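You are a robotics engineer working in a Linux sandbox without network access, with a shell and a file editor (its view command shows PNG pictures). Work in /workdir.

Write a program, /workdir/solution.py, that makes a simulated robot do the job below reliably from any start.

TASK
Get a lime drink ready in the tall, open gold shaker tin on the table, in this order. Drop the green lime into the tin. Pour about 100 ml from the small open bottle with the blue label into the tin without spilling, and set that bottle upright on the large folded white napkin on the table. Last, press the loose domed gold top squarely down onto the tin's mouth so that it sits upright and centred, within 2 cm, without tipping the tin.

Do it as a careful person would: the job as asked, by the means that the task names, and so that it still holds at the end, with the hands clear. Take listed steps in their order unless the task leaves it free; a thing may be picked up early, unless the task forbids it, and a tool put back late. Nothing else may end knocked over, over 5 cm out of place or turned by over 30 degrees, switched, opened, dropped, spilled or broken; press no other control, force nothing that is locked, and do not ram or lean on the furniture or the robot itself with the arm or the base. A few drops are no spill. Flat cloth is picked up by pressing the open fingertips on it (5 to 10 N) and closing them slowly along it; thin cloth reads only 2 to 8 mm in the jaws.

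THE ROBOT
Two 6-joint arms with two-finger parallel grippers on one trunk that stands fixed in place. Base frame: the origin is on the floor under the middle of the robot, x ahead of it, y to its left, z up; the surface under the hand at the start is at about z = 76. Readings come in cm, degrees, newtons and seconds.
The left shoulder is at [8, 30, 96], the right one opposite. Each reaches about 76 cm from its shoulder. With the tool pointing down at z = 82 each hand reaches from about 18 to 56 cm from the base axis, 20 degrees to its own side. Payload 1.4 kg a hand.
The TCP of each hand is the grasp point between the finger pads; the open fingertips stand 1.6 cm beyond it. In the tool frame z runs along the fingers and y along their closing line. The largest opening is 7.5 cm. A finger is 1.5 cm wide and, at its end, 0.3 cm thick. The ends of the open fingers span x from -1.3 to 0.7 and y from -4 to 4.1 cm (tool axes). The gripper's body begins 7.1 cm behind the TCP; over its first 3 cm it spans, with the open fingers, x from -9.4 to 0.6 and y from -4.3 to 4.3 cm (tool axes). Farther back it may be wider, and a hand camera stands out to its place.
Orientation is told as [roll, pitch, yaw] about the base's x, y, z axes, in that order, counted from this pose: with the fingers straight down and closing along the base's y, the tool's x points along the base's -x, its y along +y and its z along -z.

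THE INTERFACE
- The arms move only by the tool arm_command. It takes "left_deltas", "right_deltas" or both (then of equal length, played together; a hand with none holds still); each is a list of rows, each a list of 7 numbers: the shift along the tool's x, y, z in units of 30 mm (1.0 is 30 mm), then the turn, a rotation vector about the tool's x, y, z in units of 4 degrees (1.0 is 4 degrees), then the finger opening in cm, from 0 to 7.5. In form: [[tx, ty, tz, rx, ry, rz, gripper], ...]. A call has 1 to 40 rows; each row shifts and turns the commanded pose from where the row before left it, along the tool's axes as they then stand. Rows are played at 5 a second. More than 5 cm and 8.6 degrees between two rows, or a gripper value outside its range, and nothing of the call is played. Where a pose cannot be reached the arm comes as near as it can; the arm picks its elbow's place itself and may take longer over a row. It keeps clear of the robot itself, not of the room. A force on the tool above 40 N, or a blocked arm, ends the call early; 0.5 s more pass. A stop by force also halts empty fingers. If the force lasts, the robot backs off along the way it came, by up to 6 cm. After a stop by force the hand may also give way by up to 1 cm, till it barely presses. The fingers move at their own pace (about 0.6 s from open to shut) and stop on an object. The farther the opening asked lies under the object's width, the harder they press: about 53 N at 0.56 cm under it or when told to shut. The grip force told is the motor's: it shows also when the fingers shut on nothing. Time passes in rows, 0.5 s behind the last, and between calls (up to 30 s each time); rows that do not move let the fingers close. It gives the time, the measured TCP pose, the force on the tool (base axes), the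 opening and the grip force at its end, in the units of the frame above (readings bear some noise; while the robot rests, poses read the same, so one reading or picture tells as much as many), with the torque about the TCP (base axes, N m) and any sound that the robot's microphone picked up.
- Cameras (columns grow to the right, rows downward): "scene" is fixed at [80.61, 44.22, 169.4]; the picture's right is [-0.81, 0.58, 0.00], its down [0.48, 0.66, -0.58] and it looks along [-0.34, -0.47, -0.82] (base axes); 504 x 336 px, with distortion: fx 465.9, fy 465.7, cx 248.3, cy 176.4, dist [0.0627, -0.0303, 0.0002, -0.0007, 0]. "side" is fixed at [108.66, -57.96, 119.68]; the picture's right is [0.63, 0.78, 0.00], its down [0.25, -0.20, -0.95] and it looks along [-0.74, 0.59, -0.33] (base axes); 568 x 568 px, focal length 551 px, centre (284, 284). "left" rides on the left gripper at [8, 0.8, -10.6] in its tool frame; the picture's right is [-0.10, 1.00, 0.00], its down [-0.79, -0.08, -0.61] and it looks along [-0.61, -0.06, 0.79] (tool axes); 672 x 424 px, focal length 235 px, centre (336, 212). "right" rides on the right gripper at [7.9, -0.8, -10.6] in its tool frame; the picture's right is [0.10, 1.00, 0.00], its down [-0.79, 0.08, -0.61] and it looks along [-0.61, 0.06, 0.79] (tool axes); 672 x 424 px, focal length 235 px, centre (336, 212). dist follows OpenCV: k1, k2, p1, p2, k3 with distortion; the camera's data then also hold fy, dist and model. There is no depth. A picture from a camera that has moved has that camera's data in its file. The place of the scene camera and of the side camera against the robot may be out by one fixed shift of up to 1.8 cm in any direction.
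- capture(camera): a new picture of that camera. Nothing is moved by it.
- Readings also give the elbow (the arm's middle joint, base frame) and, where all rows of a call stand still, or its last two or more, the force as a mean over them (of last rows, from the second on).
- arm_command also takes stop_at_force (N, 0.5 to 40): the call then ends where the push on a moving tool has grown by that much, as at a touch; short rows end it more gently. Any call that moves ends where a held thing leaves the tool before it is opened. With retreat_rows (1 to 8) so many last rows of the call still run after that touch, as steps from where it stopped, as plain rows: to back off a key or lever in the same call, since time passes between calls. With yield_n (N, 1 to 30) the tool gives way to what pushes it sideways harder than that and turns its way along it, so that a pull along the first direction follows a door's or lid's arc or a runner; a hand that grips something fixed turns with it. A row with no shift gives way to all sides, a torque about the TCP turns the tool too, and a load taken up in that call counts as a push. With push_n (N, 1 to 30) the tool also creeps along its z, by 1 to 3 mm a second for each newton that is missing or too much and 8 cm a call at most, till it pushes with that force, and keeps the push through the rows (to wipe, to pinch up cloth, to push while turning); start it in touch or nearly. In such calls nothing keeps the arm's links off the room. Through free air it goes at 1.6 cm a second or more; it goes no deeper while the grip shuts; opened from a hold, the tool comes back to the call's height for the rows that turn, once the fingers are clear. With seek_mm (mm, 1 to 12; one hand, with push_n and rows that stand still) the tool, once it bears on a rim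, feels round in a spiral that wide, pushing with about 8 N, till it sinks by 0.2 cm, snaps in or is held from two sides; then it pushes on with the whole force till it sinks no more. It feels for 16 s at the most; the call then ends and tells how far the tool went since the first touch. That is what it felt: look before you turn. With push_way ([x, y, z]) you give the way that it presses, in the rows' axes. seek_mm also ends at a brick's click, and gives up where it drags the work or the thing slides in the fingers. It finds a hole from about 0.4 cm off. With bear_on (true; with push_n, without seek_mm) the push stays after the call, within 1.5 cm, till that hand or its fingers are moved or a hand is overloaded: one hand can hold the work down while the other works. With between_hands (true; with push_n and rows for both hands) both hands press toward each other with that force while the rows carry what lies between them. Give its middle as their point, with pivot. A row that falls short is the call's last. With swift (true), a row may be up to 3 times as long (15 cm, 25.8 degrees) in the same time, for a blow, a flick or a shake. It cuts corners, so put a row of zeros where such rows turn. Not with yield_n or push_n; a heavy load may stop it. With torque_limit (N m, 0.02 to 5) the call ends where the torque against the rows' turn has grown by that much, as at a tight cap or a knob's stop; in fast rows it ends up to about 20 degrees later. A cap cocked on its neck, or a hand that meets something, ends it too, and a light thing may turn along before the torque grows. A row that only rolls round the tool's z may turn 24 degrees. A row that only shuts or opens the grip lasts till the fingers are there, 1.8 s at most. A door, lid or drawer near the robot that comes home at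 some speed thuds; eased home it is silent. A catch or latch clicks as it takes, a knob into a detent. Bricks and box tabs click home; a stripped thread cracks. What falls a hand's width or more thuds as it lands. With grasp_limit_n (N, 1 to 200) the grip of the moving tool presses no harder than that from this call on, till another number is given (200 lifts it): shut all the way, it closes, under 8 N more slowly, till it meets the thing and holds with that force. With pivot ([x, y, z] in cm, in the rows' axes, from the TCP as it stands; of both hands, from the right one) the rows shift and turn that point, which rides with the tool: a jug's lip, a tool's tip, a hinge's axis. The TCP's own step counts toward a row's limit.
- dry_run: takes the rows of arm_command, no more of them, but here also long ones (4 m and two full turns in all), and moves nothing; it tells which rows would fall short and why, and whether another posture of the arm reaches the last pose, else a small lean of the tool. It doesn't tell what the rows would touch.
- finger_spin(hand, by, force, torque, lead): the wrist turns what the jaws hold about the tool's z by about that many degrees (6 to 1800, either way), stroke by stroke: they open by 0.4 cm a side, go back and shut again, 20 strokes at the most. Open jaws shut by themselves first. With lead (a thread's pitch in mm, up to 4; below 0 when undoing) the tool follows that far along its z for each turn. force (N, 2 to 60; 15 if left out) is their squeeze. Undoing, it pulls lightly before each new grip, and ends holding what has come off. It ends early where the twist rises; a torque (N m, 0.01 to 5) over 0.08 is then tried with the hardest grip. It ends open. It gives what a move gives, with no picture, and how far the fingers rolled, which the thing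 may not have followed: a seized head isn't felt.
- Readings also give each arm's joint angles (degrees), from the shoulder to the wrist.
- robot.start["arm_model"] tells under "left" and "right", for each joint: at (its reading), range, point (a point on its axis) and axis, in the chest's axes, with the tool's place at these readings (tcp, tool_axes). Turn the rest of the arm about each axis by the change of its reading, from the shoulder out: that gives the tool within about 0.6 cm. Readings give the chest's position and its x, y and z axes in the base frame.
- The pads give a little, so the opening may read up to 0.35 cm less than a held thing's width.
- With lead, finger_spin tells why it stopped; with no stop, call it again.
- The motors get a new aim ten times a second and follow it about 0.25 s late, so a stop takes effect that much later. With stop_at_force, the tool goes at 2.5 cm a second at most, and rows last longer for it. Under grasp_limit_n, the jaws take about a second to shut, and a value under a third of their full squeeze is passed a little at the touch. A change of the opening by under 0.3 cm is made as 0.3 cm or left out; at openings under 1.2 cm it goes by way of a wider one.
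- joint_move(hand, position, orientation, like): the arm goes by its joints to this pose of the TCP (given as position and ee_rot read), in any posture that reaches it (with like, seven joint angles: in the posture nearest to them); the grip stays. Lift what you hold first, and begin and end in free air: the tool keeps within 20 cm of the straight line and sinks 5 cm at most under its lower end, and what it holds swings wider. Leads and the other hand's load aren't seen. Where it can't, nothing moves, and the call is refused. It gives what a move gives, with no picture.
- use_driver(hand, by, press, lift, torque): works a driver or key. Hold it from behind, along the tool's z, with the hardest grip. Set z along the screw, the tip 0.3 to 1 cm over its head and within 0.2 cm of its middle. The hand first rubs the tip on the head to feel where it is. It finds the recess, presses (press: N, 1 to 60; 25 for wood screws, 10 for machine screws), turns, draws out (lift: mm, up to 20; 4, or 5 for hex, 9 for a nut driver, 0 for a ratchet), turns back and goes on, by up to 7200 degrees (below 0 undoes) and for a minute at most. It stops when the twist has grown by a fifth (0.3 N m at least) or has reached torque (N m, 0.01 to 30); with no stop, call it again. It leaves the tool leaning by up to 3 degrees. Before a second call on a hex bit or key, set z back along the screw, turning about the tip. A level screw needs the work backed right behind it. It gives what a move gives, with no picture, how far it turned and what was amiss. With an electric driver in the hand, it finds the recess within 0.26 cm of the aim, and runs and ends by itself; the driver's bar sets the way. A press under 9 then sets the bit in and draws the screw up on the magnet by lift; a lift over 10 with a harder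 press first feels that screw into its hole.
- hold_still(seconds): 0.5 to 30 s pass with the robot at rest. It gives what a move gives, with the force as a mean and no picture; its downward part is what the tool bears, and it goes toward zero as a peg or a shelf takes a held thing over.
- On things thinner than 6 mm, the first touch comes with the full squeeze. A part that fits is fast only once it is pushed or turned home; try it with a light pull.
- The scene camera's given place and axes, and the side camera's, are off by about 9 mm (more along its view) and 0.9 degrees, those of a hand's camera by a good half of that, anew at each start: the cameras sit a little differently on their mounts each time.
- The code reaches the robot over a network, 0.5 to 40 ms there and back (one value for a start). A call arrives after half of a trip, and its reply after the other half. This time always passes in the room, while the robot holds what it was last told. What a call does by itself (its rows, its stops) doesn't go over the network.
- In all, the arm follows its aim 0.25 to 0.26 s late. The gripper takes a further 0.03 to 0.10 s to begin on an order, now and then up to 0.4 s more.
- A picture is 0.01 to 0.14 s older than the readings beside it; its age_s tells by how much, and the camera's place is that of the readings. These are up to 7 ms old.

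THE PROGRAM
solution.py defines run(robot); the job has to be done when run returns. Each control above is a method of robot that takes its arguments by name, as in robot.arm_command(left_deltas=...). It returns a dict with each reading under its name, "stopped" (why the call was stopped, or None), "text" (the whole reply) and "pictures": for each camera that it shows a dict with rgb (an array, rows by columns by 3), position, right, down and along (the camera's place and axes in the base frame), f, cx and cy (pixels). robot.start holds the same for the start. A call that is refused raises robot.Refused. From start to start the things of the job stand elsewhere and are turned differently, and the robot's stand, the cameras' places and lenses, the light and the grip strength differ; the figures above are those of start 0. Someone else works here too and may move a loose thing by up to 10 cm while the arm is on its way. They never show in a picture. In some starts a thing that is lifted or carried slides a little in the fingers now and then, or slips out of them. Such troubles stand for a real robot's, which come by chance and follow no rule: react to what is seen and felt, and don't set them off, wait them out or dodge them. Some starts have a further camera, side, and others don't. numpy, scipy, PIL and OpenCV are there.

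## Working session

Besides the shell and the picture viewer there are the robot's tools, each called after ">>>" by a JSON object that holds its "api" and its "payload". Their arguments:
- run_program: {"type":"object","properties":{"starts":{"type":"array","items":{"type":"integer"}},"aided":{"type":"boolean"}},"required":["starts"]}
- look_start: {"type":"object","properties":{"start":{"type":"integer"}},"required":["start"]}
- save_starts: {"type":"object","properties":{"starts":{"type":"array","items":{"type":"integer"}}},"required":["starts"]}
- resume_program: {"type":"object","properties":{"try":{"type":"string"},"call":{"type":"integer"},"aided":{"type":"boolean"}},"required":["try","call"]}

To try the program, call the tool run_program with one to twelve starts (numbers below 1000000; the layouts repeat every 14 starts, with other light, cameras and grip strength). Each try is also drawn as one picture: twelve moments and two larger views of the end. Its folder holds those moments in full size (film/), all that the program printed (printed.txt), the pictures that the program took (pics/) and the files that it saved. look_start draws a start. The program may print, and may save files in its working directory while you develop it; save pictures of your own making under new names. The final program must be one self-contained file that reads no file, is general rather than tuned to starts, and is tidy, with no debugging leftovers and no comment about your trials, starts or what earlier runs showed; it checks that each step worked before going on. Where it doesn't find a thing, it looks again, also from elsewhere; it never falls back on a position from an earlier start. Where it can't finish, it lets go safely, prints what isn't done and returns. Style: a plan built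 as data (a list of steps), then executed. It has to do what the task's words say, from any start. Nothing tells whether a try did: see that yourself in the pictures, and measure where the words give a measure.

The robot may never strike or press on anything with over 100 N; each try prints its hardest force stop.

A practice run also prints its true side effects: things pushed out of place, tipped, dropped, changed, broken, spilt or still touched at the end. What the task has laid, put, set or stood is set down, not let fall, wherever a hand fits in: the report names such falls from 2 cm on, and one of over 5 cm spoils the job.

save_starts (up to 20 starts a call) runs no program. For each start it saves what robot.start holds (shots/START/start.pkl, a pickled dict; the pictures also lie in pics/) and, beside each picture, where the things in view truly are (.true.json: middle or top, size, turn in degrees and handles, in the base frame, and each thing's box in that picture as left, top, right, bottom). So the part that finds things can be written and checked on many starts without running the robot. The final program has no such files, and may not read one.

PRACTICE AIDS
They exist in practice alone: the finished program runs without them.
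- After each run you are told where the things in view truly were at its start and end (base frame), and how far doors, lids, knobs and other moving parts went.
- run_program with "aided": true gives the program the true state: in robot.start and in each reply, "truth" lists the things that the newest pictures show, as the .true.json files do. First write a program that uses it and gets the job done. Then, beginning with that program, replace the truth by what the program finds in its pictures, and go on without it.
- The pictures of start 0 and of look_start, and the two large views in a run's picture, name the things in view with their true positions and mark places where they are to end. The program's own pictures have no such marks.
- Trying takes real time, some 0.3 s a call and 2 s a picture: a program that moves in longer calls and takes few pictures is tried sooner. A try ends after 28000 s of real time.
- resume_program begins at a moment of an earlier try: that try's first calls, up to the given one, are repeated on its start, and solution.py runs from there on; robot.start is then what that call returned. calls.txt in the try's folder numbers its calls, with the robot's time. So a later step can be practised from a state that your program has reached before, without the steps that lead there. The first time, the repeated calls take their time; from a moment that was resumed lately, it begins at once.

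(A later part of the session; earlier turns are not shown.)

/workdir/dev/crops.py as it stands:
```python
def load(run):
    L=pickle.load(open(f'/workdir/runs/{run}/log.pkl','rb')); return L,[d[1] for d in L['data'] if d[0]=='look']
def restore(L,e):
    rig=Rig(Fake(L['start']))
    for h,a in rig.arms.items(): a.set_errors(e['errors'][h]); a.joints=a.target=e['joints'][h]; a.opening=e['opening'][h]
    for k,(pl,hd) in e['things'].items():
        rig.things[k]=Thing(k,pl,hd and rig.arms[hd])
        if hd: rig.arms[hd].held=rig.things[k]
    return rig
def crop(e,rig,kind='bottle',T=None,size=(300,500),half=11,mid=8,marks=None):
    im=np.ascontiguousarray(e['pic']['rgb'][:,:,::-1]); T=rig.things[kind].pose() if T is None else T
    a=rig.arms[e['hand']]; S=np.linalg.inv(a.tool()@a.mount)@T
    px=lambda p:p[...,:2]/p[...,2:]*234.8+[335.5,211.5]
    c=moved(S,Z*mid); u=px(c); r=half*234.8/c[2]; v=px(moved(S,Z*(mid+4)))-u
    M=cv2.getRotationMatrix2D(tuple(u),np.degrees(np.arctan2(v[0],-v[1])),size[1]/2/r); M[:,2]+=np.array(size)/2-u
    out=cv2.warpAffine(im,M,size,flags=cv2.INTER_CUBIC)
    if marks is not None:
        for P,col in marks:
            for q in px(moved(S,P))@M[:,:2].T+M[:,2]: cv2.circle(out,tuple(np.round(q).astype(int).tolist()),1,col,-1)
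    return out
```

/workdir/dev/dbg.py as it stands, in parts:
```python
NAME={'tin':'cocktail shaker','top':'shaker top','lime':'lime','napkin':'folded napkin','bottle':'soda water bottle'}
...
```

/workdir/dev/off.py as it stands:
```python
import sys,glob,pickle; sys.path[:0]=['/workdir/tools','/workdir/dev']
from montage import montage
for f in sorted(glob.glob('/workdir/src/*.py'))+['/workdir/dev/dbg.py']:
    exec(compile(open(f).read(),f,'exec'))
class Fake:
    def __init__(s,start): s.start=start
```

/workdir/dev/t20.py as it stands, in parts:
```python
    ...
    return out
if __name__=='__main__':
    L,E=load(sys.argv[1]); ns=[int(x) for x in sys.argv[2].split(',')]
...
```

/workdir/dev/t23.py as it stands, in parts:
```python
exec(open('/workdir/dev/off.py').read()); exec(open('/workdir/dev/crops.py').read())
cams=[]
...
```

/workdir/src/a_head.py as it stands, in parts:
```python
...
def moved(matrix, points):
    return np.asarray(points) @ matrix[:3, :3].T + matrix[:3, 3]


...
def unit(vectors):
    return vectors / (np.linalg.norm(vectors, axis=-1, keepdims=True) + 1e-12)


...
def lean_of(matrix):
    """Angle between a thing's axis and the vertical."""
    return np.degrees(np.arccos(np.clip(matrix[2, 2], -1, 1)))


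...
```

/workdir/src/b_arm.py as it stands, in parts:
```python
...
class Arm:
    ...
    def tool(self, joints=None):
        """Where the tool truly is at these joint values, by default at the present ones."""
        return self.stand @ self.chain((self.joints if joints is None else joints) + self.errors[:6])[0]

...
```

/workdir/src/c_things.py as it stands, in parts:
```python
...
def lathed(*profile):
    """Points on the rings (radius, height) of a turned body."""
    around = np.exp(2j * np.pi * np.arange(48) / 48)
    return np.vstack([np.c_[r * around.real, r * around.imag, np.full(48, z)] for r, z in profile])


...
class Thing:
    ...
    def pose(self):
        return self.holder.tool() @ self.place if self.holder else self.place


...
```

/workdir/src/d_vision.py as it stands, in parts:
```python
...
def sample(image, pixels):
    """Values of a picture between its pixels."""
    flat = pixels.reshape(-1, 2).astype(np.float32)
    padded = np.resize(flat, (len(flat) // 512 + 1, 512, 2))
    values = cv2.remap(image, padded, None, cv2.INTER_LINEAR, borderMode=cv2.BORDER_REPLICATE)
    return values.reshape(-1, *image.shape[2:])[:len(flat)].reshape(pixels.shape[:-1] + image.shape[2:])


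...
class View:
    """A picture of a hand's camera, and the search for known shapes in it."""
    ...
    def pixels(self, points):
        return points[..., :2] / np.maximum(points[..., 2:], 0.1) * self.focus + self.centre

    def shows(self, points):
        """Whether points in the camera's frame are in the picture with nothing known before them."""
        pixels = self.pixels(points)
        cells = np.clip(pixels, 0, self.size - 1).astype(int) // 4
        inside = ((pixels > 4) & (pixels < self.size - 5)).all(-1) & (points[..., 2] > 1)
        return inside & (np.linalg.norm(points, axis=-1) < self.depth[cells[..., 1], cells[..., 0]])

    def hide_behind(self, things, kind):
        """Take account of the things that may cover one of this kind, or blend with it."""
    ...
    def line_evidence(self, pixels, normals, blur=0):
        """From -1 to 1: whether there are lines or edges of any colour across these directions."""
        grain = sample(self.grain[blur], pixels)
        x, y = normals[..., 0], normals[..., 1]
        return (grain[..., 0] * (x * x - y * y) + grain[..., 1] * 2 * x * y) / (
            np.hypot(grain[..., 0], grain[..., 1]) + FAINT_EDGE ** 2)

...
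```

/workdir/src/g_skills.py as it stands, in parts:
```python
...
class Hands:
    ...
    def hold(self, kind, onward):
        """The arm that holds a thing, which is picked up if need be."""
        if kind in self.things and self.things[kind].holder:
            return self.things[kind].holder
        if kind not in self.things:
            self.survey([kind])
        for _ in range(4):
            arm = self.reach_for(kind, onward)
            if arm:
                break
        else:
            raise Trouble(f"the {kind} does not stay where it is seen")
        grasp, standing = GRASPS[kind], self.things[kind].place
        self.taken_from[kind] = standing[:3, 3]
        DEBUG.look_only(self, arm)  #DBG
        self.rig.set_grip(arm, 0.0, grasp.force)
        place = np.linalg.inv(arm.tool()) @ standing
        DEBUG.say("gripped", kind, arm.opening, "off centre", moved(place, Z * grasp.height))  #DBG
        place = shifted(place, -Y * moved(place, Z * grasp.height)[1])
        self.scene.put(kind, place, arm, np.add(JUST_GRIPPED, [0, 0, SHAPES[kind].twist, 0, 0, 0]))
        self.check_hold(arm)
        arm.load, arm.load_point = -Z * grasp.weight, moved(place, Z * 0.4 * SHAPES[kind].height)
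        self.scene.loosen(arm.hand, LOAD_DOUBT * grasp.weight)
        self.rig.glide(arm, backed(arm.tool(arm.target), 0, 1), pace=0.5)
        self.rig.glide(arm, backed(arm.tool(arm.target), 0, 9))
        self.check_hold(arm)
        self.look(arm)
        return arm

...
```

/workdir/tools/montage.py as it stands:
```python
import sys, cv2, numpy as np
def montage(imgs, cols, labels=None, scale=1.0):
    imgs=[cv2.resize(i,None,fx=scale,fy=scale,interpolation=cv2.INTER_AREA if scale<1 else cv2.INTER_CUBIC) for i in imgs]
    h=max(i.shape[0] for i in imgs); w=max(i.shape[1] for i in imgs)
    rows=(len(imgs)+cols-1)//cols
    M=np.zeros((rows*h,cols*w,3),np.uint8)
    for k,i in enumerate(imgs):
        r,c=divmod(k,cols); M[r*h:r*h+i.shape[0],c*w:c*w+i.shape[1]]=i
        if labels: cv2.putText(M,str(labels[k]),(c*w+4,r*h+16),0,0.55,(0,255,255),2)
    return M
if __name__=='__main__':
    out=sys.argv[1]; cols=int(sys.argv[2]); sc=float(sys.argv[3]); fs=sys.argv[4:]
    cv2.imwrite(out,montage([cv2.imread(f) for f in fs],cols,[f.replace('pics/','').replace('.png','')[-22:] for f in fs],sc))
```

View /workdir/out/m1.png

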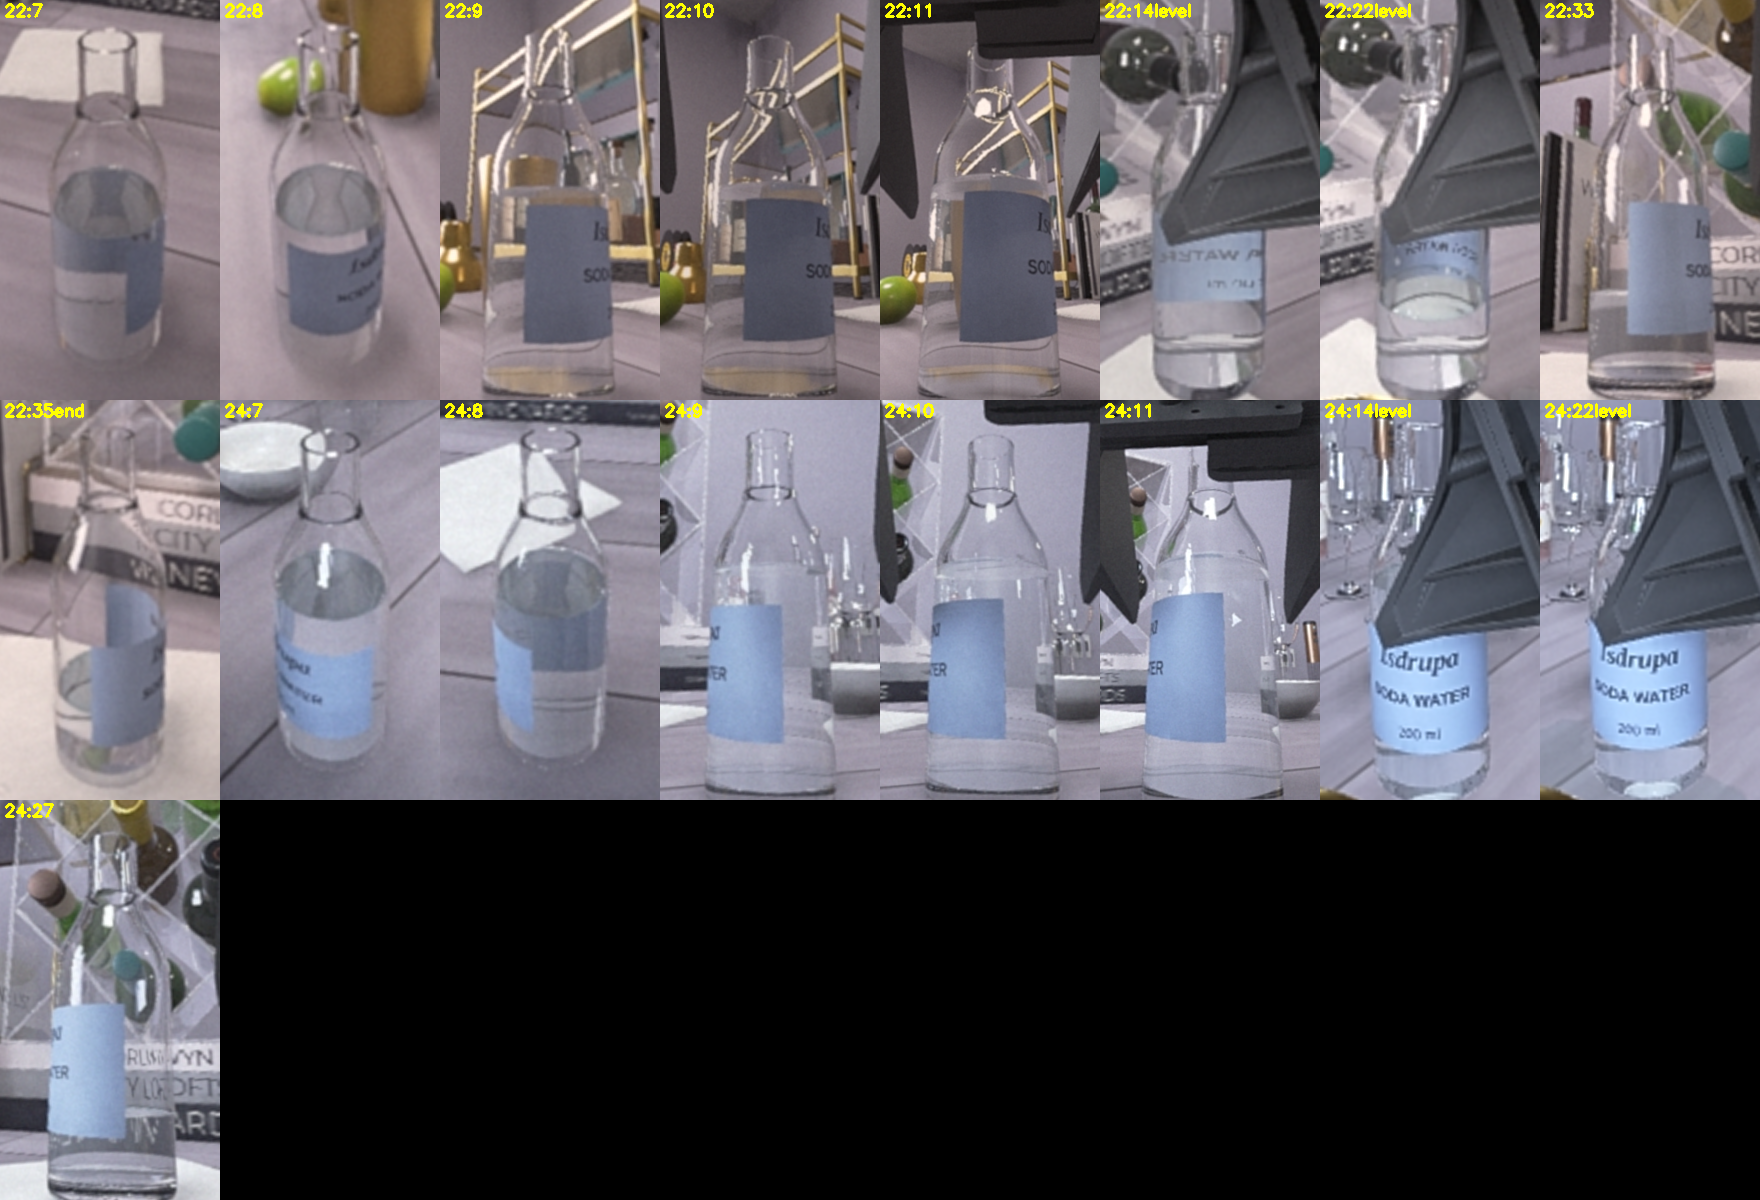

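```bash
cd /workdir && cat > dev/t24.py <<'EOF'
exec(open('/workdir/dev/off.py').read()); exec(open('/workdir/dev/crops.py').read())
import os
RUNS=['013_start22','013_start23']+['014_start%d'%k for k in (24,25,26,28)]+['015_start%d'%k for k in (27,29,30,31,32,33,34,35,36,37)]+['016_start22','016_start24']
out=[]
for run in RUNS:
    L,E=load(run); tint={}; poured=0
    for e in E:
        if e['tag']=='flow': poured+=1
        rig=restore(L,e); a=rig.arms[e['hand']]; a.tint=tint.get(a.hand)
        if a.tint is None: View(e['pic'],a,rig.arms.values()); tint[a.hand]=a.tint
        if 'bottle' not in rig.things: continue
        t=rig.things['bottle']; C=a.tool()@a.mount; c=moved(t.pose(),Z*6); d=C[:3,3]-c; p=moved(np.linalg.inv(C),c)
        if np.linalg.norm(d)<50 and lean_of(t.pose())<10 and p[2]>5 and abs(p[0]/p[2])<1.3 and abs(p[1]/p[2])<0.85:
            e=dict(e); e.pop('spread'); out.append(dict(run=run,e=e,tint=a.tint,poured=poured,dist=np.linalg.norm(d),el=np.degrees(np.arcsin(unit(d)[2])),own=t.holder is a,held=bool(t.holder)))
    st={k:v for k,v in L['start'].items()}; st['pictures']={h:{k:v for k,v in st['pictures'][h].items() if k!='rgb'} for h in ('left','right')}
    for o in out:
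        if o['run']==run: o['L']=dict(start=st)
pickle.dump(out,open('out/levels.pkl','wb')); print(len(out))
EOF
python3 dev/t24.py; cat > dev/t25.py <<'EOF'
exec(open('/workdir/dev/off.py').read()); exec(open('/workdir/dev/crops.py').read())
import matplotlib; matplotlib.use('Agg'); import matplotlib.pyplot as plt
D=pickle.load(open('out/levels.pkl','rb'))
HS=np.arange(1.2,12.45,0.1)
def inner(h): return np.interp(h,[0,9.6,10.7,12.8],[2.5,2.5,2.17,1.25])
def profile(view,tint,seen):
    logs=np.log(view.colour+8)-tint; cue=cv2.GaussianBlur((logs@np.float32([-0.39,1,-0.61])).astype(np.float32),(0,0),0.6)
    pts=lathed(*zip(inner(HS),HS)).reshape(len(HS),48,3); placed=moved(seen,pts); px=view.pixels(placed)
    along=np.roll(px,-1,1)-np.roll(px,1,1); n=unit(along[...,::-1]*[1,-1]); n*=np.sign((n*(px-px.mean(1,keepdims=True))).sum(-1,keepdims=True))
    w=view.shows(placed)*np.abs(n@unit(view.pixels(moved(seen,Z*7))-view.pixels(moved(seen,Z*6))))**2
    c=np.clip((sample(cue,px-1.7*n)-sample(cue,px+1.7*n))/0.07,-1,1); l=view.line_evidence(px,n)
    return (c*w).sum(1)/(w.sum(1)+4),(l*w).sum(1)/(w.sum(1)+4)
if __name__=='__main__':
  runs=sorted({o['run'] for o in D}); fig,ax=plt.subplots(6,6,figsize=(20,14)); 
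  for i,run in enumerate(runs):
    for o in D:
        if o['run']!=run or o['poured'] or o['held'] or o['el']<20: continue
        rig=restore(o['L'],o['e']); a=rig.arms[o['e']['hand']]; a.tint=o['tint']; v=View(o['e']['pic'],a,rig.arms.values()); v.hide_behind(rig.things.values(),'bottle')
        c,l=profile(v,a.tint,np.linalg.inv(v.camera)@rig.things['bottle'].pose())
        ax.flat[2*i].plot(HS,c,lw=2 if o['dist']<31 else .7); ax.flat[2*i+1].plot(HS,l,lw=2 if o['dist']<31 else .7); ax.flat[2*i].set_title(run); ax.flat[2*i].set_ylim(-.5,1); ax.flat[2*i+1].set_ylim(-.5,1)
  plt.tight_layout(); plt.savefig('out/m1.png',dpi=90)
EOF
python3 dev/t25.py
```

```text
407Traceback (most recent call last):
  File "/workdir/dev/t25.py", line 2, in <module>
    import matplotlib; matplotlib.use('Agg'); import matplotlib.pyplot as plt
    ^^^^^^^^^^^^^^^^^
ModuleNotFoundError: No module named 'matplotlib'
```

View /workdir/out/m1.png

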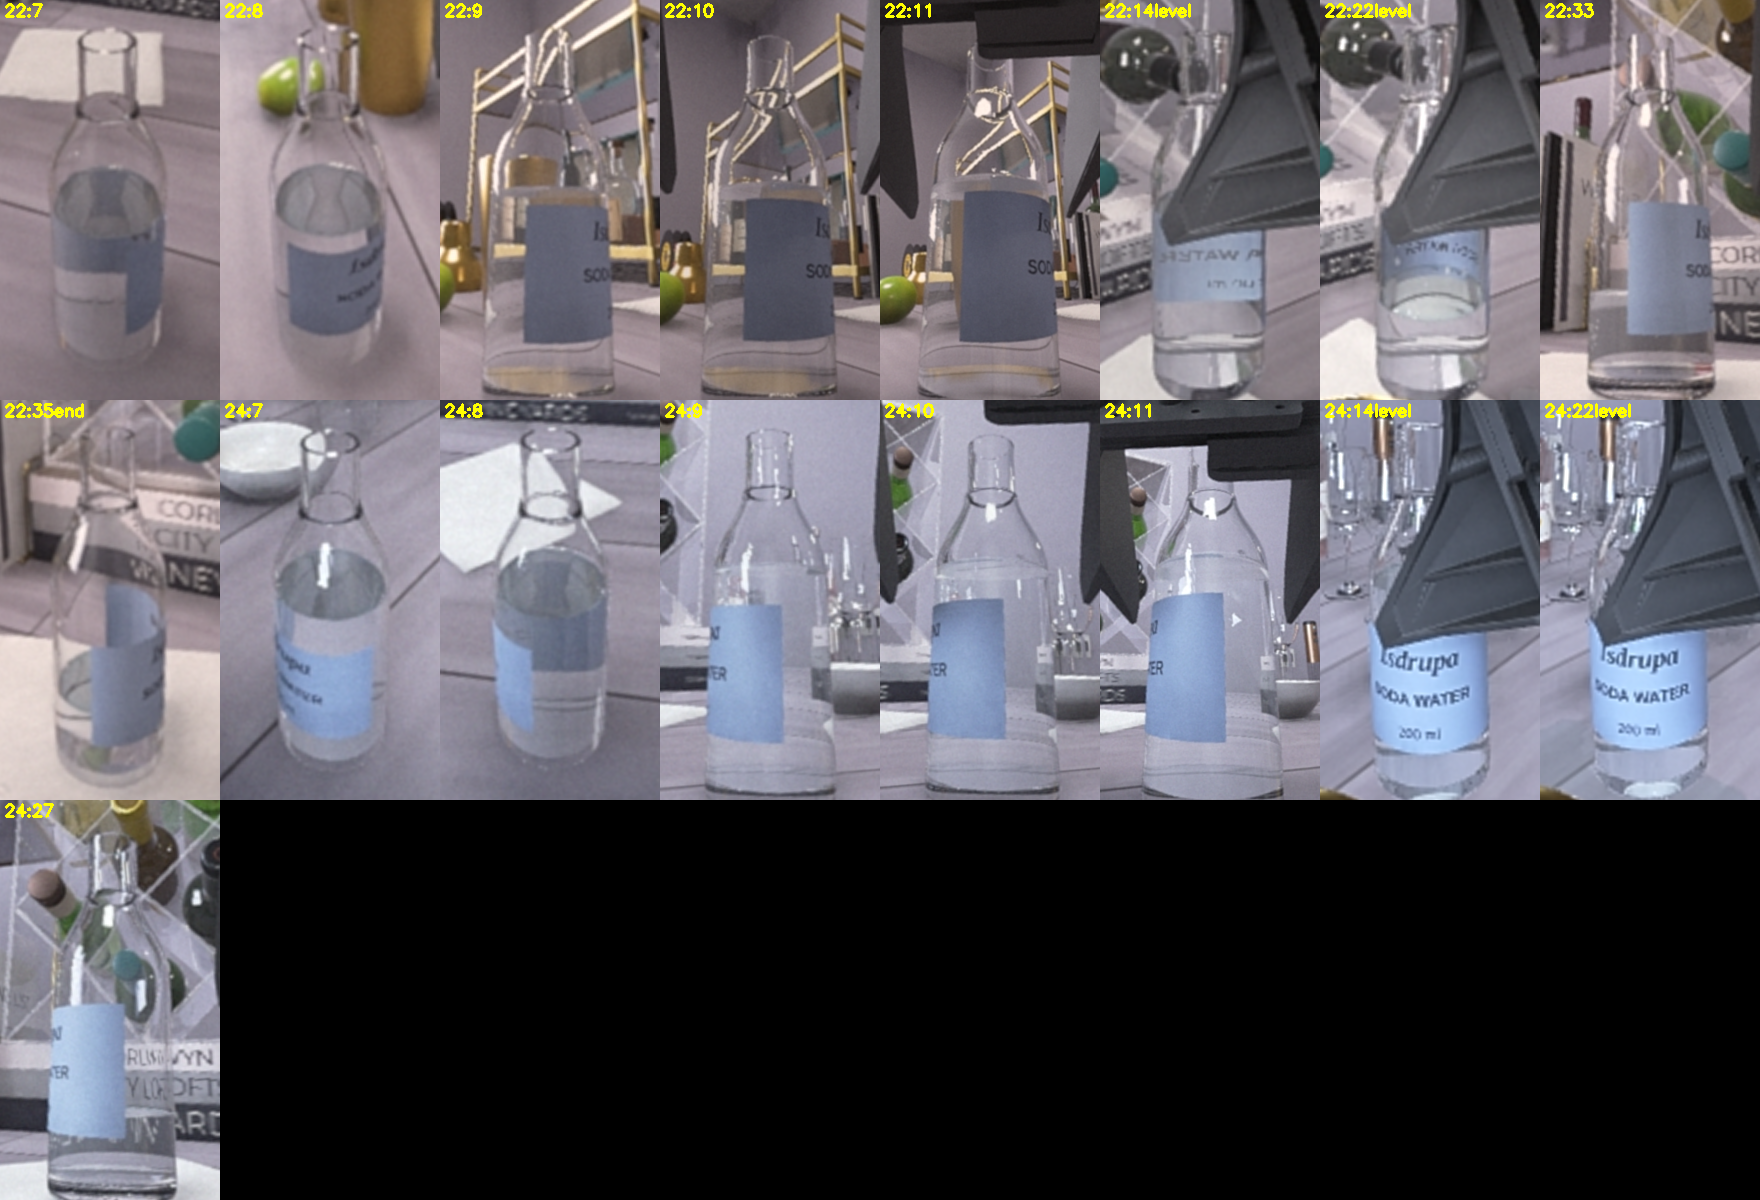

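```bash
cd /workdir && cat > dev/plot.py <<'EOF'
COL=[(200,0,0),(0,140,0),(0,0,220),(160,120,0),(160,0,160),(0,130,200),(90,90,90),(0,0,0)]
def plot(curves,xr,yr,size=(300,200),xs=None):
    im=np.full((size[1],size[0],3),255,np.uint8)
    P=lambda x,y:np.c_[(np.asarray(x)-xr[0])/(xr[1]-xr[0])*size[0],(yr[1]-np.asarray(y))/(yr[1]-yr[0])*size[1]].clip(-999,9999).astype(np.int32)
    for x in xs if xs is not None else range(int(xr[0])+1,int(xr[1])+1):
        cv2.polylines(im,[P([x,x],yr)],False,(225,225,225)); cv2.putText(im,str(x),(int(P([x],[0])[0,0])-4,size[1]-3),0,0.3,(0,0,0))
    cv2.polylines(im,[P(xr,[0,0])],False,(150,150,150)); cv2.rectangle(im,(0,0),(size[0]-1,size[1]-1),(0,0,0))
    for k,(x,y,w) in enumerate(curves): cv2.polylines(im,[P(x,y)],False,COL[k%8],w,cv2.LINE_AA)
    return im
EOF
python3 - <<'EOF'
import re
s=open('/workdir/dev/t25.py').read()
s=s.replace("import matplotlib; matplotlib.use('Agg'); import matplotlib.pyplot as plt","exec(open('/workdir/dev/plot.py').read())")
s=s[:s.index("if __name__")]+'''def getview(o):
    rig=restore(o['L'],o['e']); a=rig.arms[o['e']['hand']]; a.tint=o['tint']; v=View(o['e']['pic'],a,rig.arms.values()); v.hide_behind(rig.things.values(),'bottle')
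    return rig,a,v
if __name__=='__main__':
  runs=sorted({o['run'] for o in D}); ims=[];lab=[]
  for i,run in enumerate(runs):
    A=[];B=[]
    for o in D:
        if o['run']!=run or o['poured'] or o['held'] or o['el']<20: continue
        rig,a,v=getview(o)
        c,l=profile(v,a.tint,np.linalg.inv(v.camera)@rig.things['bottle'].pose())
        w=2 if o['dist']<31 else 1; A.append((HS,c,w)); B.append((HS,l,w))
    ims+=[plot(A,(1,12.5),(-.5,1)),plot(B,(1,12.5),(-.5,1))]; lab+=[run,'']
  cv2.imwrite('out/m1.png',montage(ims,6,lab,1))
'''
open('/workdir/dev/t25.py','w').write(s)
EOF
python3 dev/t25.py
```

```text
(no output)
```

View /workdir/out/m1.png

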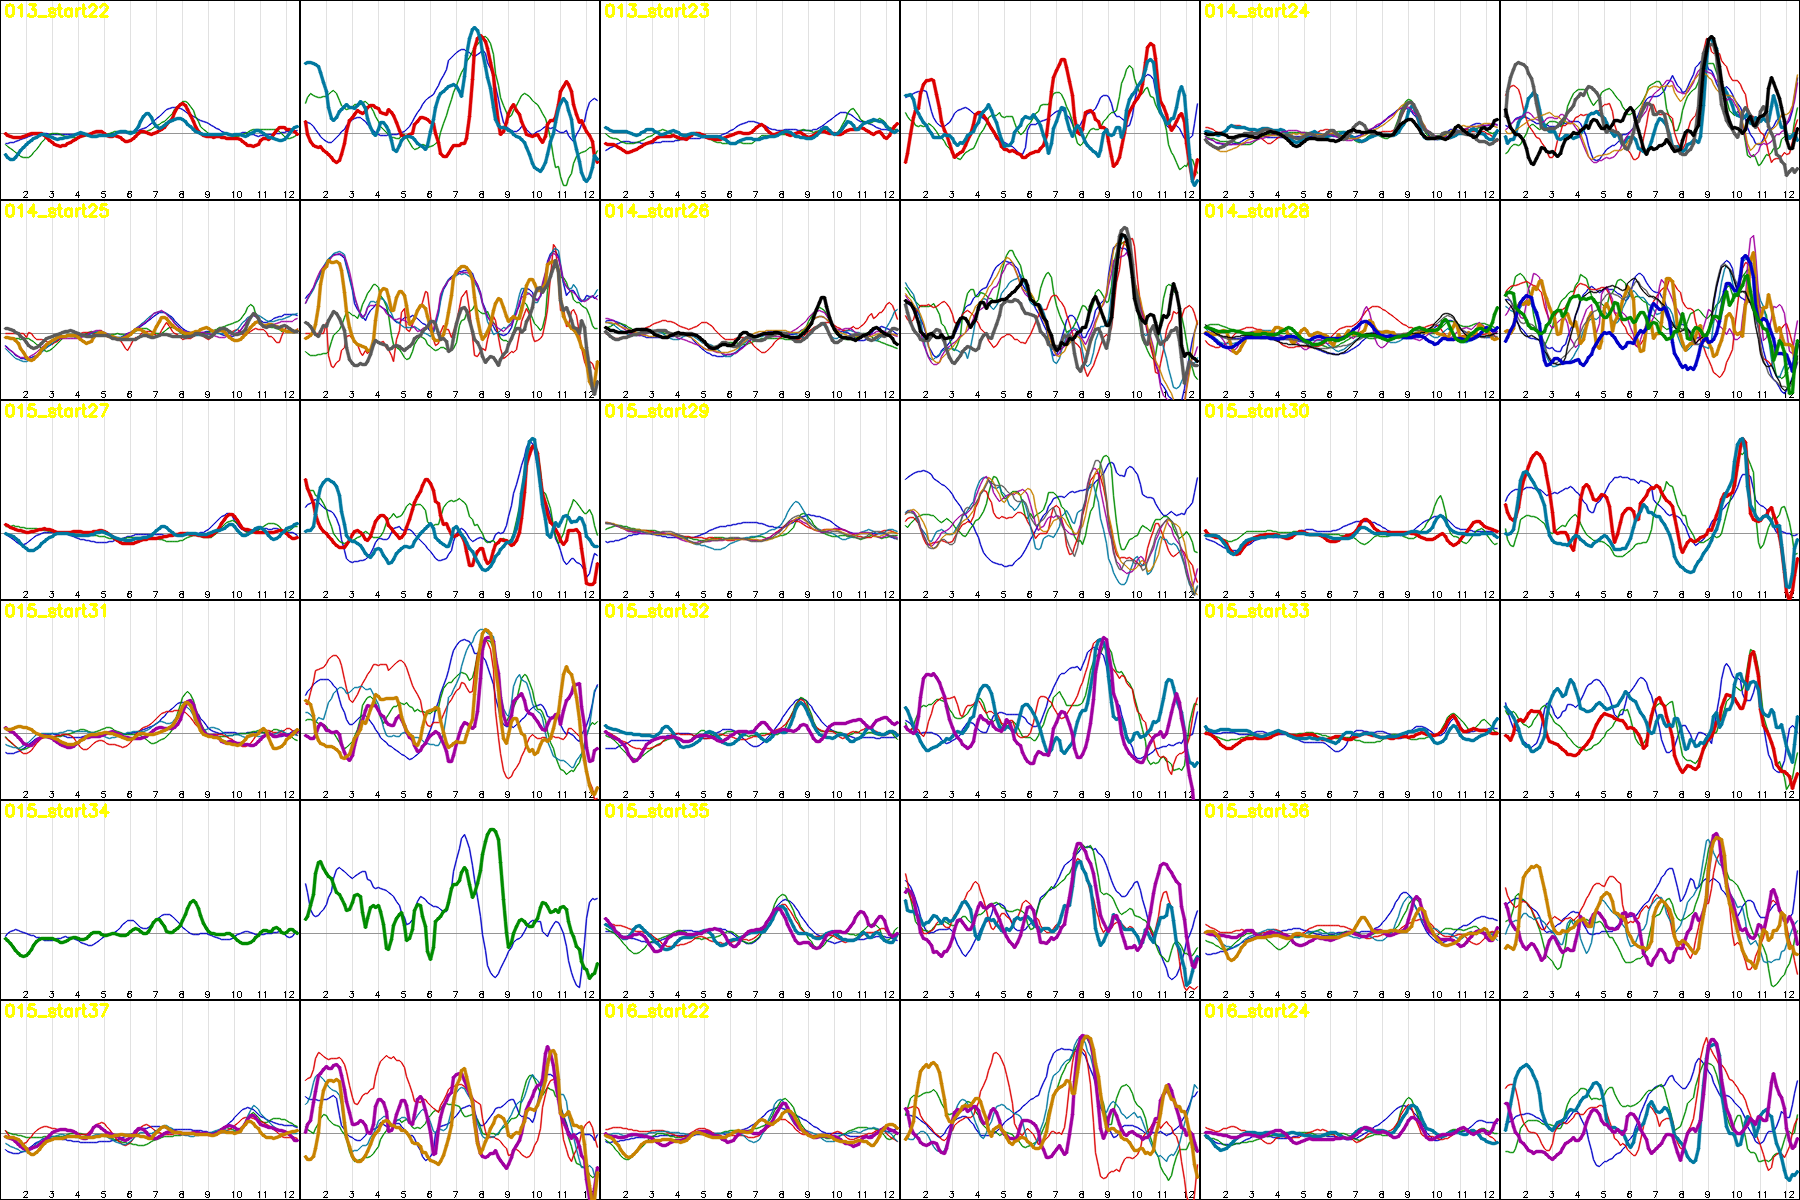

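```bash
cd /workdir && cat > dev/t26.py <<'EOF'
src=open('/workdir/dev/t25.py').read(); exec(src[:src.index("if __name__")])
runs=sorted({o['run'] for o in D}); RS=np.arange(1.8,2.75,0.05); HS=np.arange(6.5,12,0.05)
for run in runs:
    tot=0; n=0
    for o in D:
        if o['run']!=run or o['poured'] or o['held'] or o['el']<20 or o['dist']>38: continue
        rig,a,v=getview(o); seen=np.linalg.inv(v.camera)@rig.things['bottle'].pose(); M=[]
        for r in RS:
            inner=lambda h:r+0*h
            c,l=profile(v,a.tint,seen); M.append(l+1.5*c)
        tot=tot+np.array(M); n+=1
    i,j=np.unravel_index(tot.argmax(),tot.shape); print(run,n,'r %.2f h %.2f score %.2f'%(RS[i],HS[j],tot.max()/n))
EOF
python3 dev/t26.py
```

```text
013_start22 3 r 2.60 h 7.95 score 1.02
013_start23 3 r 2.05 h 10.45 score 0.71
014_start24 5 r 2.55 h 9.10 score 0.97
014_start25 6 r 2.25 h 10.85 score 0.82
014_start26 2 r 2.50 h 9.55 score 1.03
014_start28 5 r 2.35 h 10.65 score 0.55
015_start27 2 r 2.45 h 9.95 score 0.84
015_start29 1 r 2.50 h 9.05 score 0.74
015_start30 3 r 2.30 h 10.30 score 0.75
015_start31 4 r 2.55 h 8.20 score 1.11
015_start32 4 r 2.55 h 8.80 score 0.99
015_start33 2 r 2.10 h 10.65 score 0.68
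015_start34 1 r 2.55 h 8.45 score 1.16
015_start35 3 r 2.60 h 7.95 score 0.97
015_start36 4 r 2.55 h 9.30 score 1.02
015_start37 4 r 2.05 h 10.45 score 0.75
016_start22 4 r 2.55 h 8.05 score 1.04
016_start24 4 r 2.55 h 9.10 score 0.93
```

```bash
cd /workdir && cat > dev/t27.py <<'EOF'
src=open('/workdir/dev/t25.py').read(); exec(src[:src.index("if __name__")])
def inner(h): return np.interp(h,[0,9.4,10.0,10.7,12.8],[2.55,2.55,2.43,2.15,1.25])
ims=[];lab=[]
for run in sorted({o['run'] for o in D}):
  for p in (1,2,3):
    A=[];B=[];C=[]
    for o in D:
        if o['run']!=run or o['poured']!=p or o['dist']>40: continue
        rig,a,v=getview(o)
        c,l=profile(v,a.tint,np.linalg.inv(v.camera)@rig.things['bottle'].pose())
        (B if o['own'] else A if o['held'] else C).append((HS,l+1.5*c,2 if o['el']>15 else 1))
    if A+B+C: ims+=[plot(k,(1,9),(-.5,1.2),(200,150)) for k in (A,B,C)]; lab+=[run[-7:]+' %d'%p,'own','standing']
cv2.imwrite('out/m1.png',montage(ims,9,lab,1))
EOF
python3 dev/t27.py; grep TILT runs/01[345]*/say.txt | cut -c1-130
```

```text
runs/015_start27/say.txt:[109.4] TILT 92 91.79027129963083 ([56.2, -25.8, 97.8], 92, [93.9, 101.7]) 6.6000000000000085
runs/015_start30/say.txt:[102.4] TILT 95 95.12939635247609 ([48.5, -13.4, 98.9], 95, [94.5, 103.2]) 6.700000000000003
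runs/015_start31/say.txt:[ 98.4] TILT 88 87.78109903699946 ([54.3, -8.4, 97.1], 89, [93.4, 100.8]) 6.6000000000000085
runs/015_start32/say.txt:[103.9] TILT 93 93.2428091806608 ([51.8, -13.0, 97.9], 93, [93.9, 101.9]) 6.6000000000000085
runs/015_start33/say.txt:[104.0] TILT 85 84.97769887964266 ([62.4, -4.6, 96.6], 85, [92.5, 100.7]) 6.700000000000003
runs/015_start35/say.txt:[100.7] TILT 92 91.76431460461971 ([49.2, -7.5, 98.0], 93, [94.3, 101.8]) 6.6000000000000085
runs/015_start37/say.txt:[109.4] TILT 90 89.47366518274434 ([58.8, -11.1, 98.0], 90, [94.3, 101.8]) 6.700000000000003
```

View /workdir/out/m1.png

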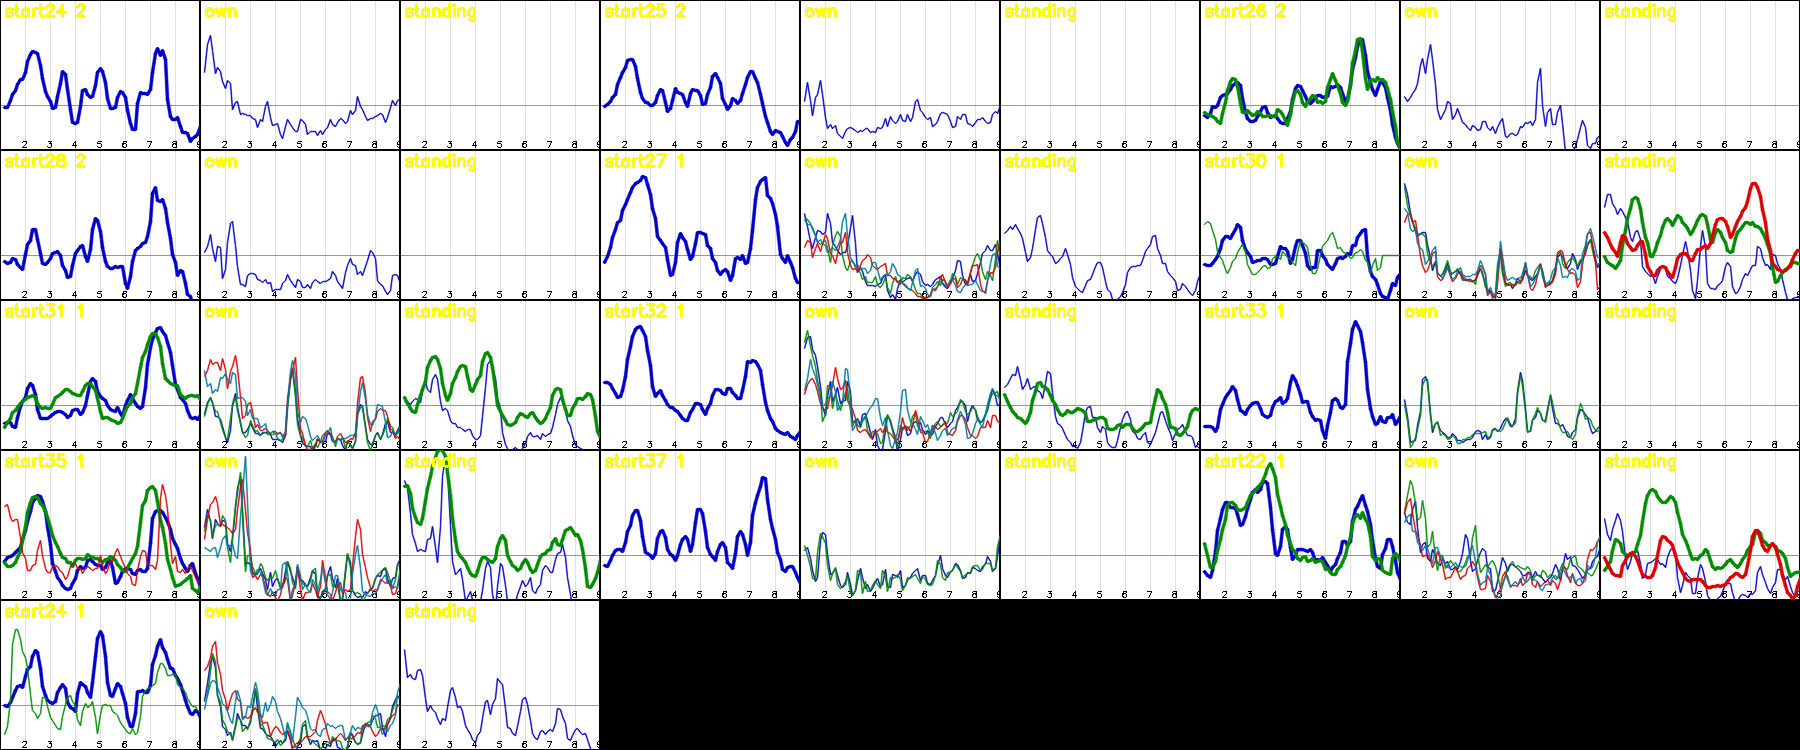

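```bash
cd /workdir && grep -n -B4 -A3 "moved" runs/013_start23/say.txt | cut -c1-170 | head -40; echo; tail -5 runs/015_start36/say.txt | cut -c1-260; tail -4 runs/015_start36/calls.txt | cut -c1-300; echo; tail -4 runs/014_start26/calls.txt | cut -c1-300; tail -5 runs/014_start26/printed.txt | cut -c1-250; grep -c . runs/0*/say.txt | tr '\n' ' '; grep -H -E "moved|dropped" runs/01[3-6]*/say.txt runs/01[34]*/printed.txt | cut -c1-100 | head -40
```

```text
[ 43.0] look 8 r nap[ 0.1  0.  -0.1] bot[ 0.2 -0.1  0. ] | lim 0.30/0.79 lim 0.26/0.63 bot 0.74/0.74
[ 47.1] look 9 r lim[0.1 0.1 0. ] nap[ 0.1  0.  -0.1] bot[ 0.1 -0.   0. ] | tin 0.19/0.43 lim 0.64/0.64 lim 0.59/0.59 lim 0.68/0.68 lim 0.64/0.64 bot 0.75/0.75
[ 49.6] look 10 r lim[0.1 0.1 0. ] nap[ 0.1  0.  -0.1] bot[-0.1 -0.   0. ] | tin 0.18/0.47 top 0.32/0.84 top 0.34/0.89 top 0.22/0.55 lim 0.61/0.61 lim 0.57/0.57 lim 0.67/0.67 lim 0.53/0.53
[ 55.2] gripped bottle 5.28 off centre [0.14 0.06 0.02]
[ 56.9] !! ['stopped in row 7 (right hand): the held thing left the tool; the commanded pose is now the measured one']
31 53.1 s capture
32 55.2 s arm_command
33 56.9 s arm_command
34 58.8 s arm_command

185 341.6 s capture
186 343.6 s arm_command
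187 345.1 s arm_command
188 347.5 s arm_command
    self.send(arm, self.rows(arm, path, pace) + [[0] * 6 + [arm.grip]])
    ~~~~~~~~~^^^^^^^^^^^^^^^^^^^^^^^^^^^^^^^^^^^^^^^^^^^^^^^^^^^^^^^^^^
  File "solution.py", line 816, in send
    raise Trouble(self.reading["stopped"])
<run_path>.Trouble: stopped in row 7 (left hand): the held thing left the tool; the commanded pose is now the measured one
runs/015_start27/say.txt:35 runs/015_start29/say.txt:15 runs/015_start30/say.txt:36 runs/015_start31/say.txt:43 runs/015_start32/say.txt:35 runs/015_start33/say.txt:37 runs/015_start34/say.txt:17 runs/015_start35/say.txt:36 runs/015_start36/say.txt:13 runs/015_start37/say.txt:37 runs/016_start22/say.txt:45 runs/016_start24/say.txt:31 runs/015_start27/say.txt:[ 15.0]     moved lime 19.3 5.2
runs/015_start27/say.txt:[ 66.1]     moved napkin 17.9 0.1
runs/015_start27/say.txt:[125.4]     moved bottle 84.6 2.4
runs/015_start29/say.txt:[ 41.5]     moved bottle 14.5 0.6
runs/015_start30/say.txt:[ 47.9]     moved napkin 14.4 0.4
runs/015_start30/say.txt:[ 64.2]     moved napkin 34.2 1.8
runs/015_start30/say.txt:[147.9]     moved napkin 27.7 3.4
runs/015_start31/say.txt:[ 18.4]     moved napkin 76.8 13.2
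runs/015_start31/say.txt:[ 23.8]     moved napkin 85.4 3.0
runs/015_start31/say.txt:[ 46.6]     moved top 23.3 11.2
runs/015_start32/say.txt:[ 50.1]     moved napkin 30.0 10.1
runs/015_start32/say.txt:[ 63.7]     moved napkin 22.1 8.0
runs/015_start33/say.txt:[ 31.3]     moved bottle 61.8 0.3
runs/015_start33/say.txt:[ 36.5]     moved bottle 47.9 1.4
runs/015_start33/say.txt:[140.7]     moved bottle 21.5 0.3
runs/015_start33/say.txt:[154.6]     moved bottle 13.0 0.5
runs/015_start34/say.txt:[ 94.3]     moved bottle 38.1 1.1
runs/015_start35/say.txt:[ 73.9]     moved bottle 18.4 1.1
runs/015_start35/say.txt:[124.9]     moved bottle 48.3 1.4
runs/015_start37/say.txt:[ 18.8]     moved bottle 29.9 0.3
runs/015_start37/say.txt:[ 25.5]     moved bottle 28.6 1.5
runs/015_start37/say.txt:[146.7]     moved bottle 22.6 0.2
runs/016_start22/say.txt:[ 13.3]     moved lime 18.8 5.7
runs/016_start22/say.txt:[ 48.4]     moved lime 65.1 27.8
runs/016_start22/say.txt:[ 80.5]     moved bottle 18.9 2.1
runs/016_start22/say.txt:[142.8]     moved bottle 42.5 4.9
runs/016_start22/say.txt:[150.3]     moved bottle 38.4 4.6
runs/013_start22/printed.txt:    moved lime 19.2 5.5
runs/013_start22/printed.txt:    moved lime 37.1 10.2
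runs/013_start22/printed.txt:    moved bottle 14.4 1.7
runs/013_start22/printed.txt:    moved lime 16.5 3.9
runs/013_start22/printed.txt:    moved lime 22.6 7.9
runs/013_start22/printed.txt:    moved bottle 15.0 2.1
runs/013_start22/printed.txt:    moved bottle 12.6 -0.5
runs/013_start22/printed.txt:    moved bottle 43.1 -0.0
runs/013_start22/printed.txt:    moved bottle 12.1 -0.1
runs/013_start22/printed.txt:    moved bottle 49.3 0.6
runs/013_start22/printed.txt:    moved bottle 23.3 0.0
runs/013_start22/printed.txt:    moved bottle 37.3 0.2
runs/013_start22/printed.txt:    moved bottle 15.2 -0.1grep: runs/013_start23/say.txt: No such file or directory
```

View /workdir/runs/015_start36/film.png

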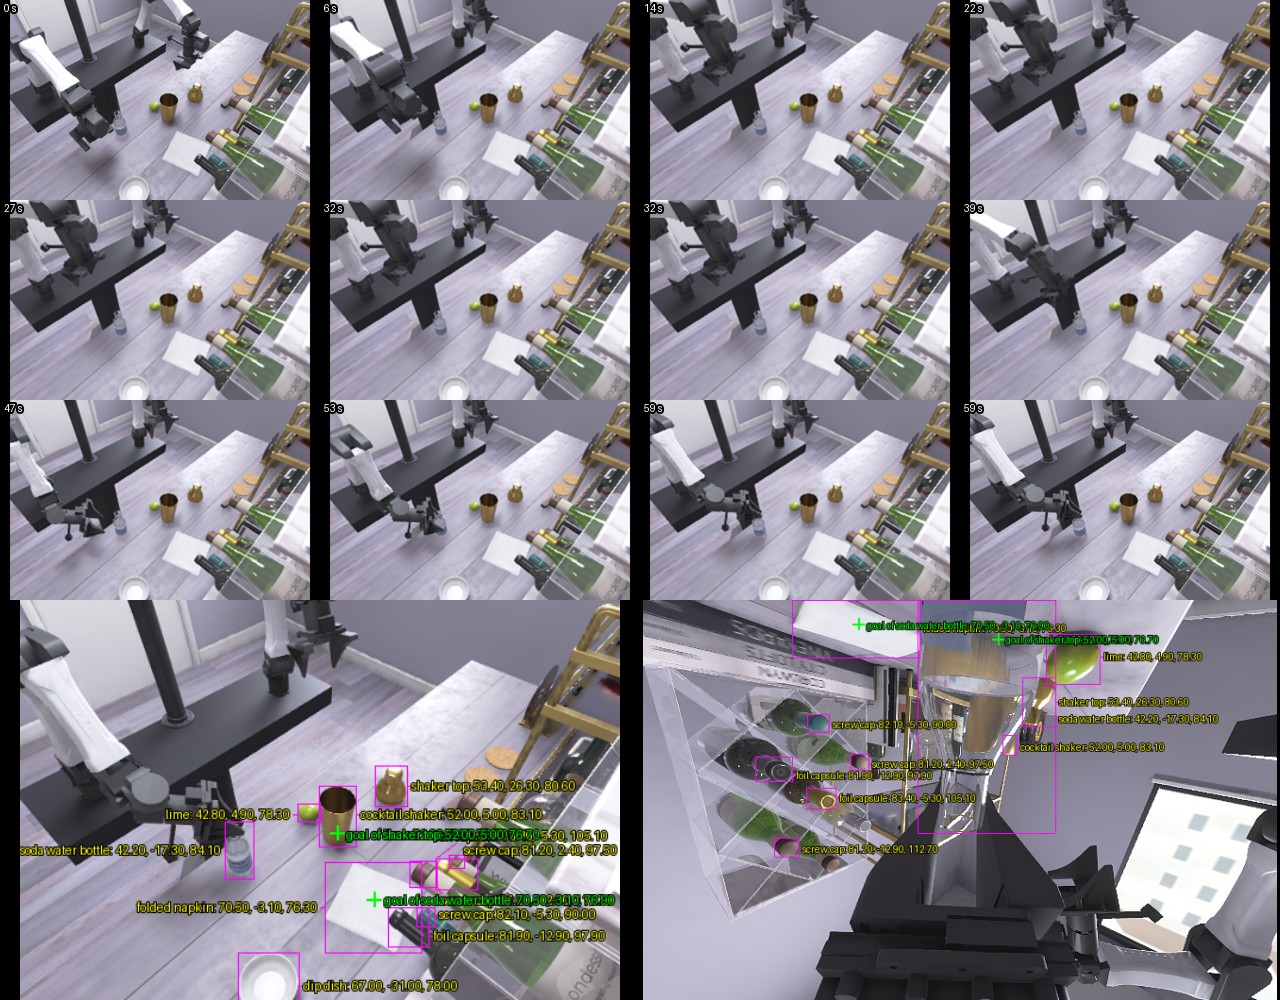

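```bash
cd /workdir && python3 - <<'EOF'
exec(open('/workdir/dev/off.py').read()); exec(open('/workdir/dev/crops.py').read())
import os
for run in sorted(os.listdir('runs')):
    if run[:3]<'013' or not os.path.exists(f'runs/{run}/log.pkl'): continue
    L,E=load(run); last={}
    for e in E:
        rig=restore(L,e)
        for t in e['truth'] or []:
            k=[k for k in NAME if NAME[k]==t['name']]
            if not k: continue
            k=k[0]; c=np.array(t['centre']); held=k in rig.things and rig.things[k].holder
            if k in last and not held and not last[k][2] and np.linalg.norm(c-last[k][0])>1.5:
                print(run,k,last[k][0],'->',c,'between',last[k][1],e['n'],e['time'],{h:(a.tool()[:3,3].round(0),a.held and a.held.kind) for h,a in rig.arms.items()},'before',last[k][3])
            last[k]=(c,(e['n'],e['time']),held,{h:a.tool()[:3,3].round(0) for h,a in rig.arms.items()})
a=rig.arms['right']; print(a.limits,a.foot,a.shoulder,a.upper,a.fore,a.crook,a.rated_mount)
EOF
```

```text
013_start23 tin [54.8 -2.7 83.1] -> [49.7 -1.3 83.1] between (10, 54.3) 11 58.0 {'left': (array([47.,  2., 95.]), None), 'right': (array([ 45., -18.,  94.]), 'bottle')} before {'left': array([ 31.,  21., 108.]), 'right': array([ 45., -18.,  94.])}
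014_start24 top [57.7  7.8 80.6] -> [52.   3.9 80.6] between (61, 300.2) 62 303.0 {'left': (array([52., 10., 88.]), None), 'right': (array([ 32., -21., 108.]), None)} before {'left': array([50., 11., 93.]), 'right': array([ 32., -21., 108.])}
014_start28 lime [62.5  4.5 79.2] -> [62.6  4.4 81. ] between (46, 222.1) 47 226.7 {'left': (array([ 32.,  21., 108.]), None), 'right': (array([65., -4., 98.]), 'bottle')} before {'left': array([ 32.,  21., 108.]), 'right': array([65., -4., 98.])}
[[-100.    100.  ]
 [ -88.    118.  ]
 [  23.76  175.  ]
 [ -88.     88.  ]
 [ -88.     88.  ]
 [-118.    118.  ]] [  6.   -30.01  95.99] 2.000024999843752 26.403511130150846 25.227108435173463 13.75673115885877 [[  0.1   -0.79  -0.61   7.98]
 [  1.     0.08   0.06  -0.78]
 [  0.    -0.61   0.79 -10.62]
 [  0.     0.     0.     1.  ]]
```

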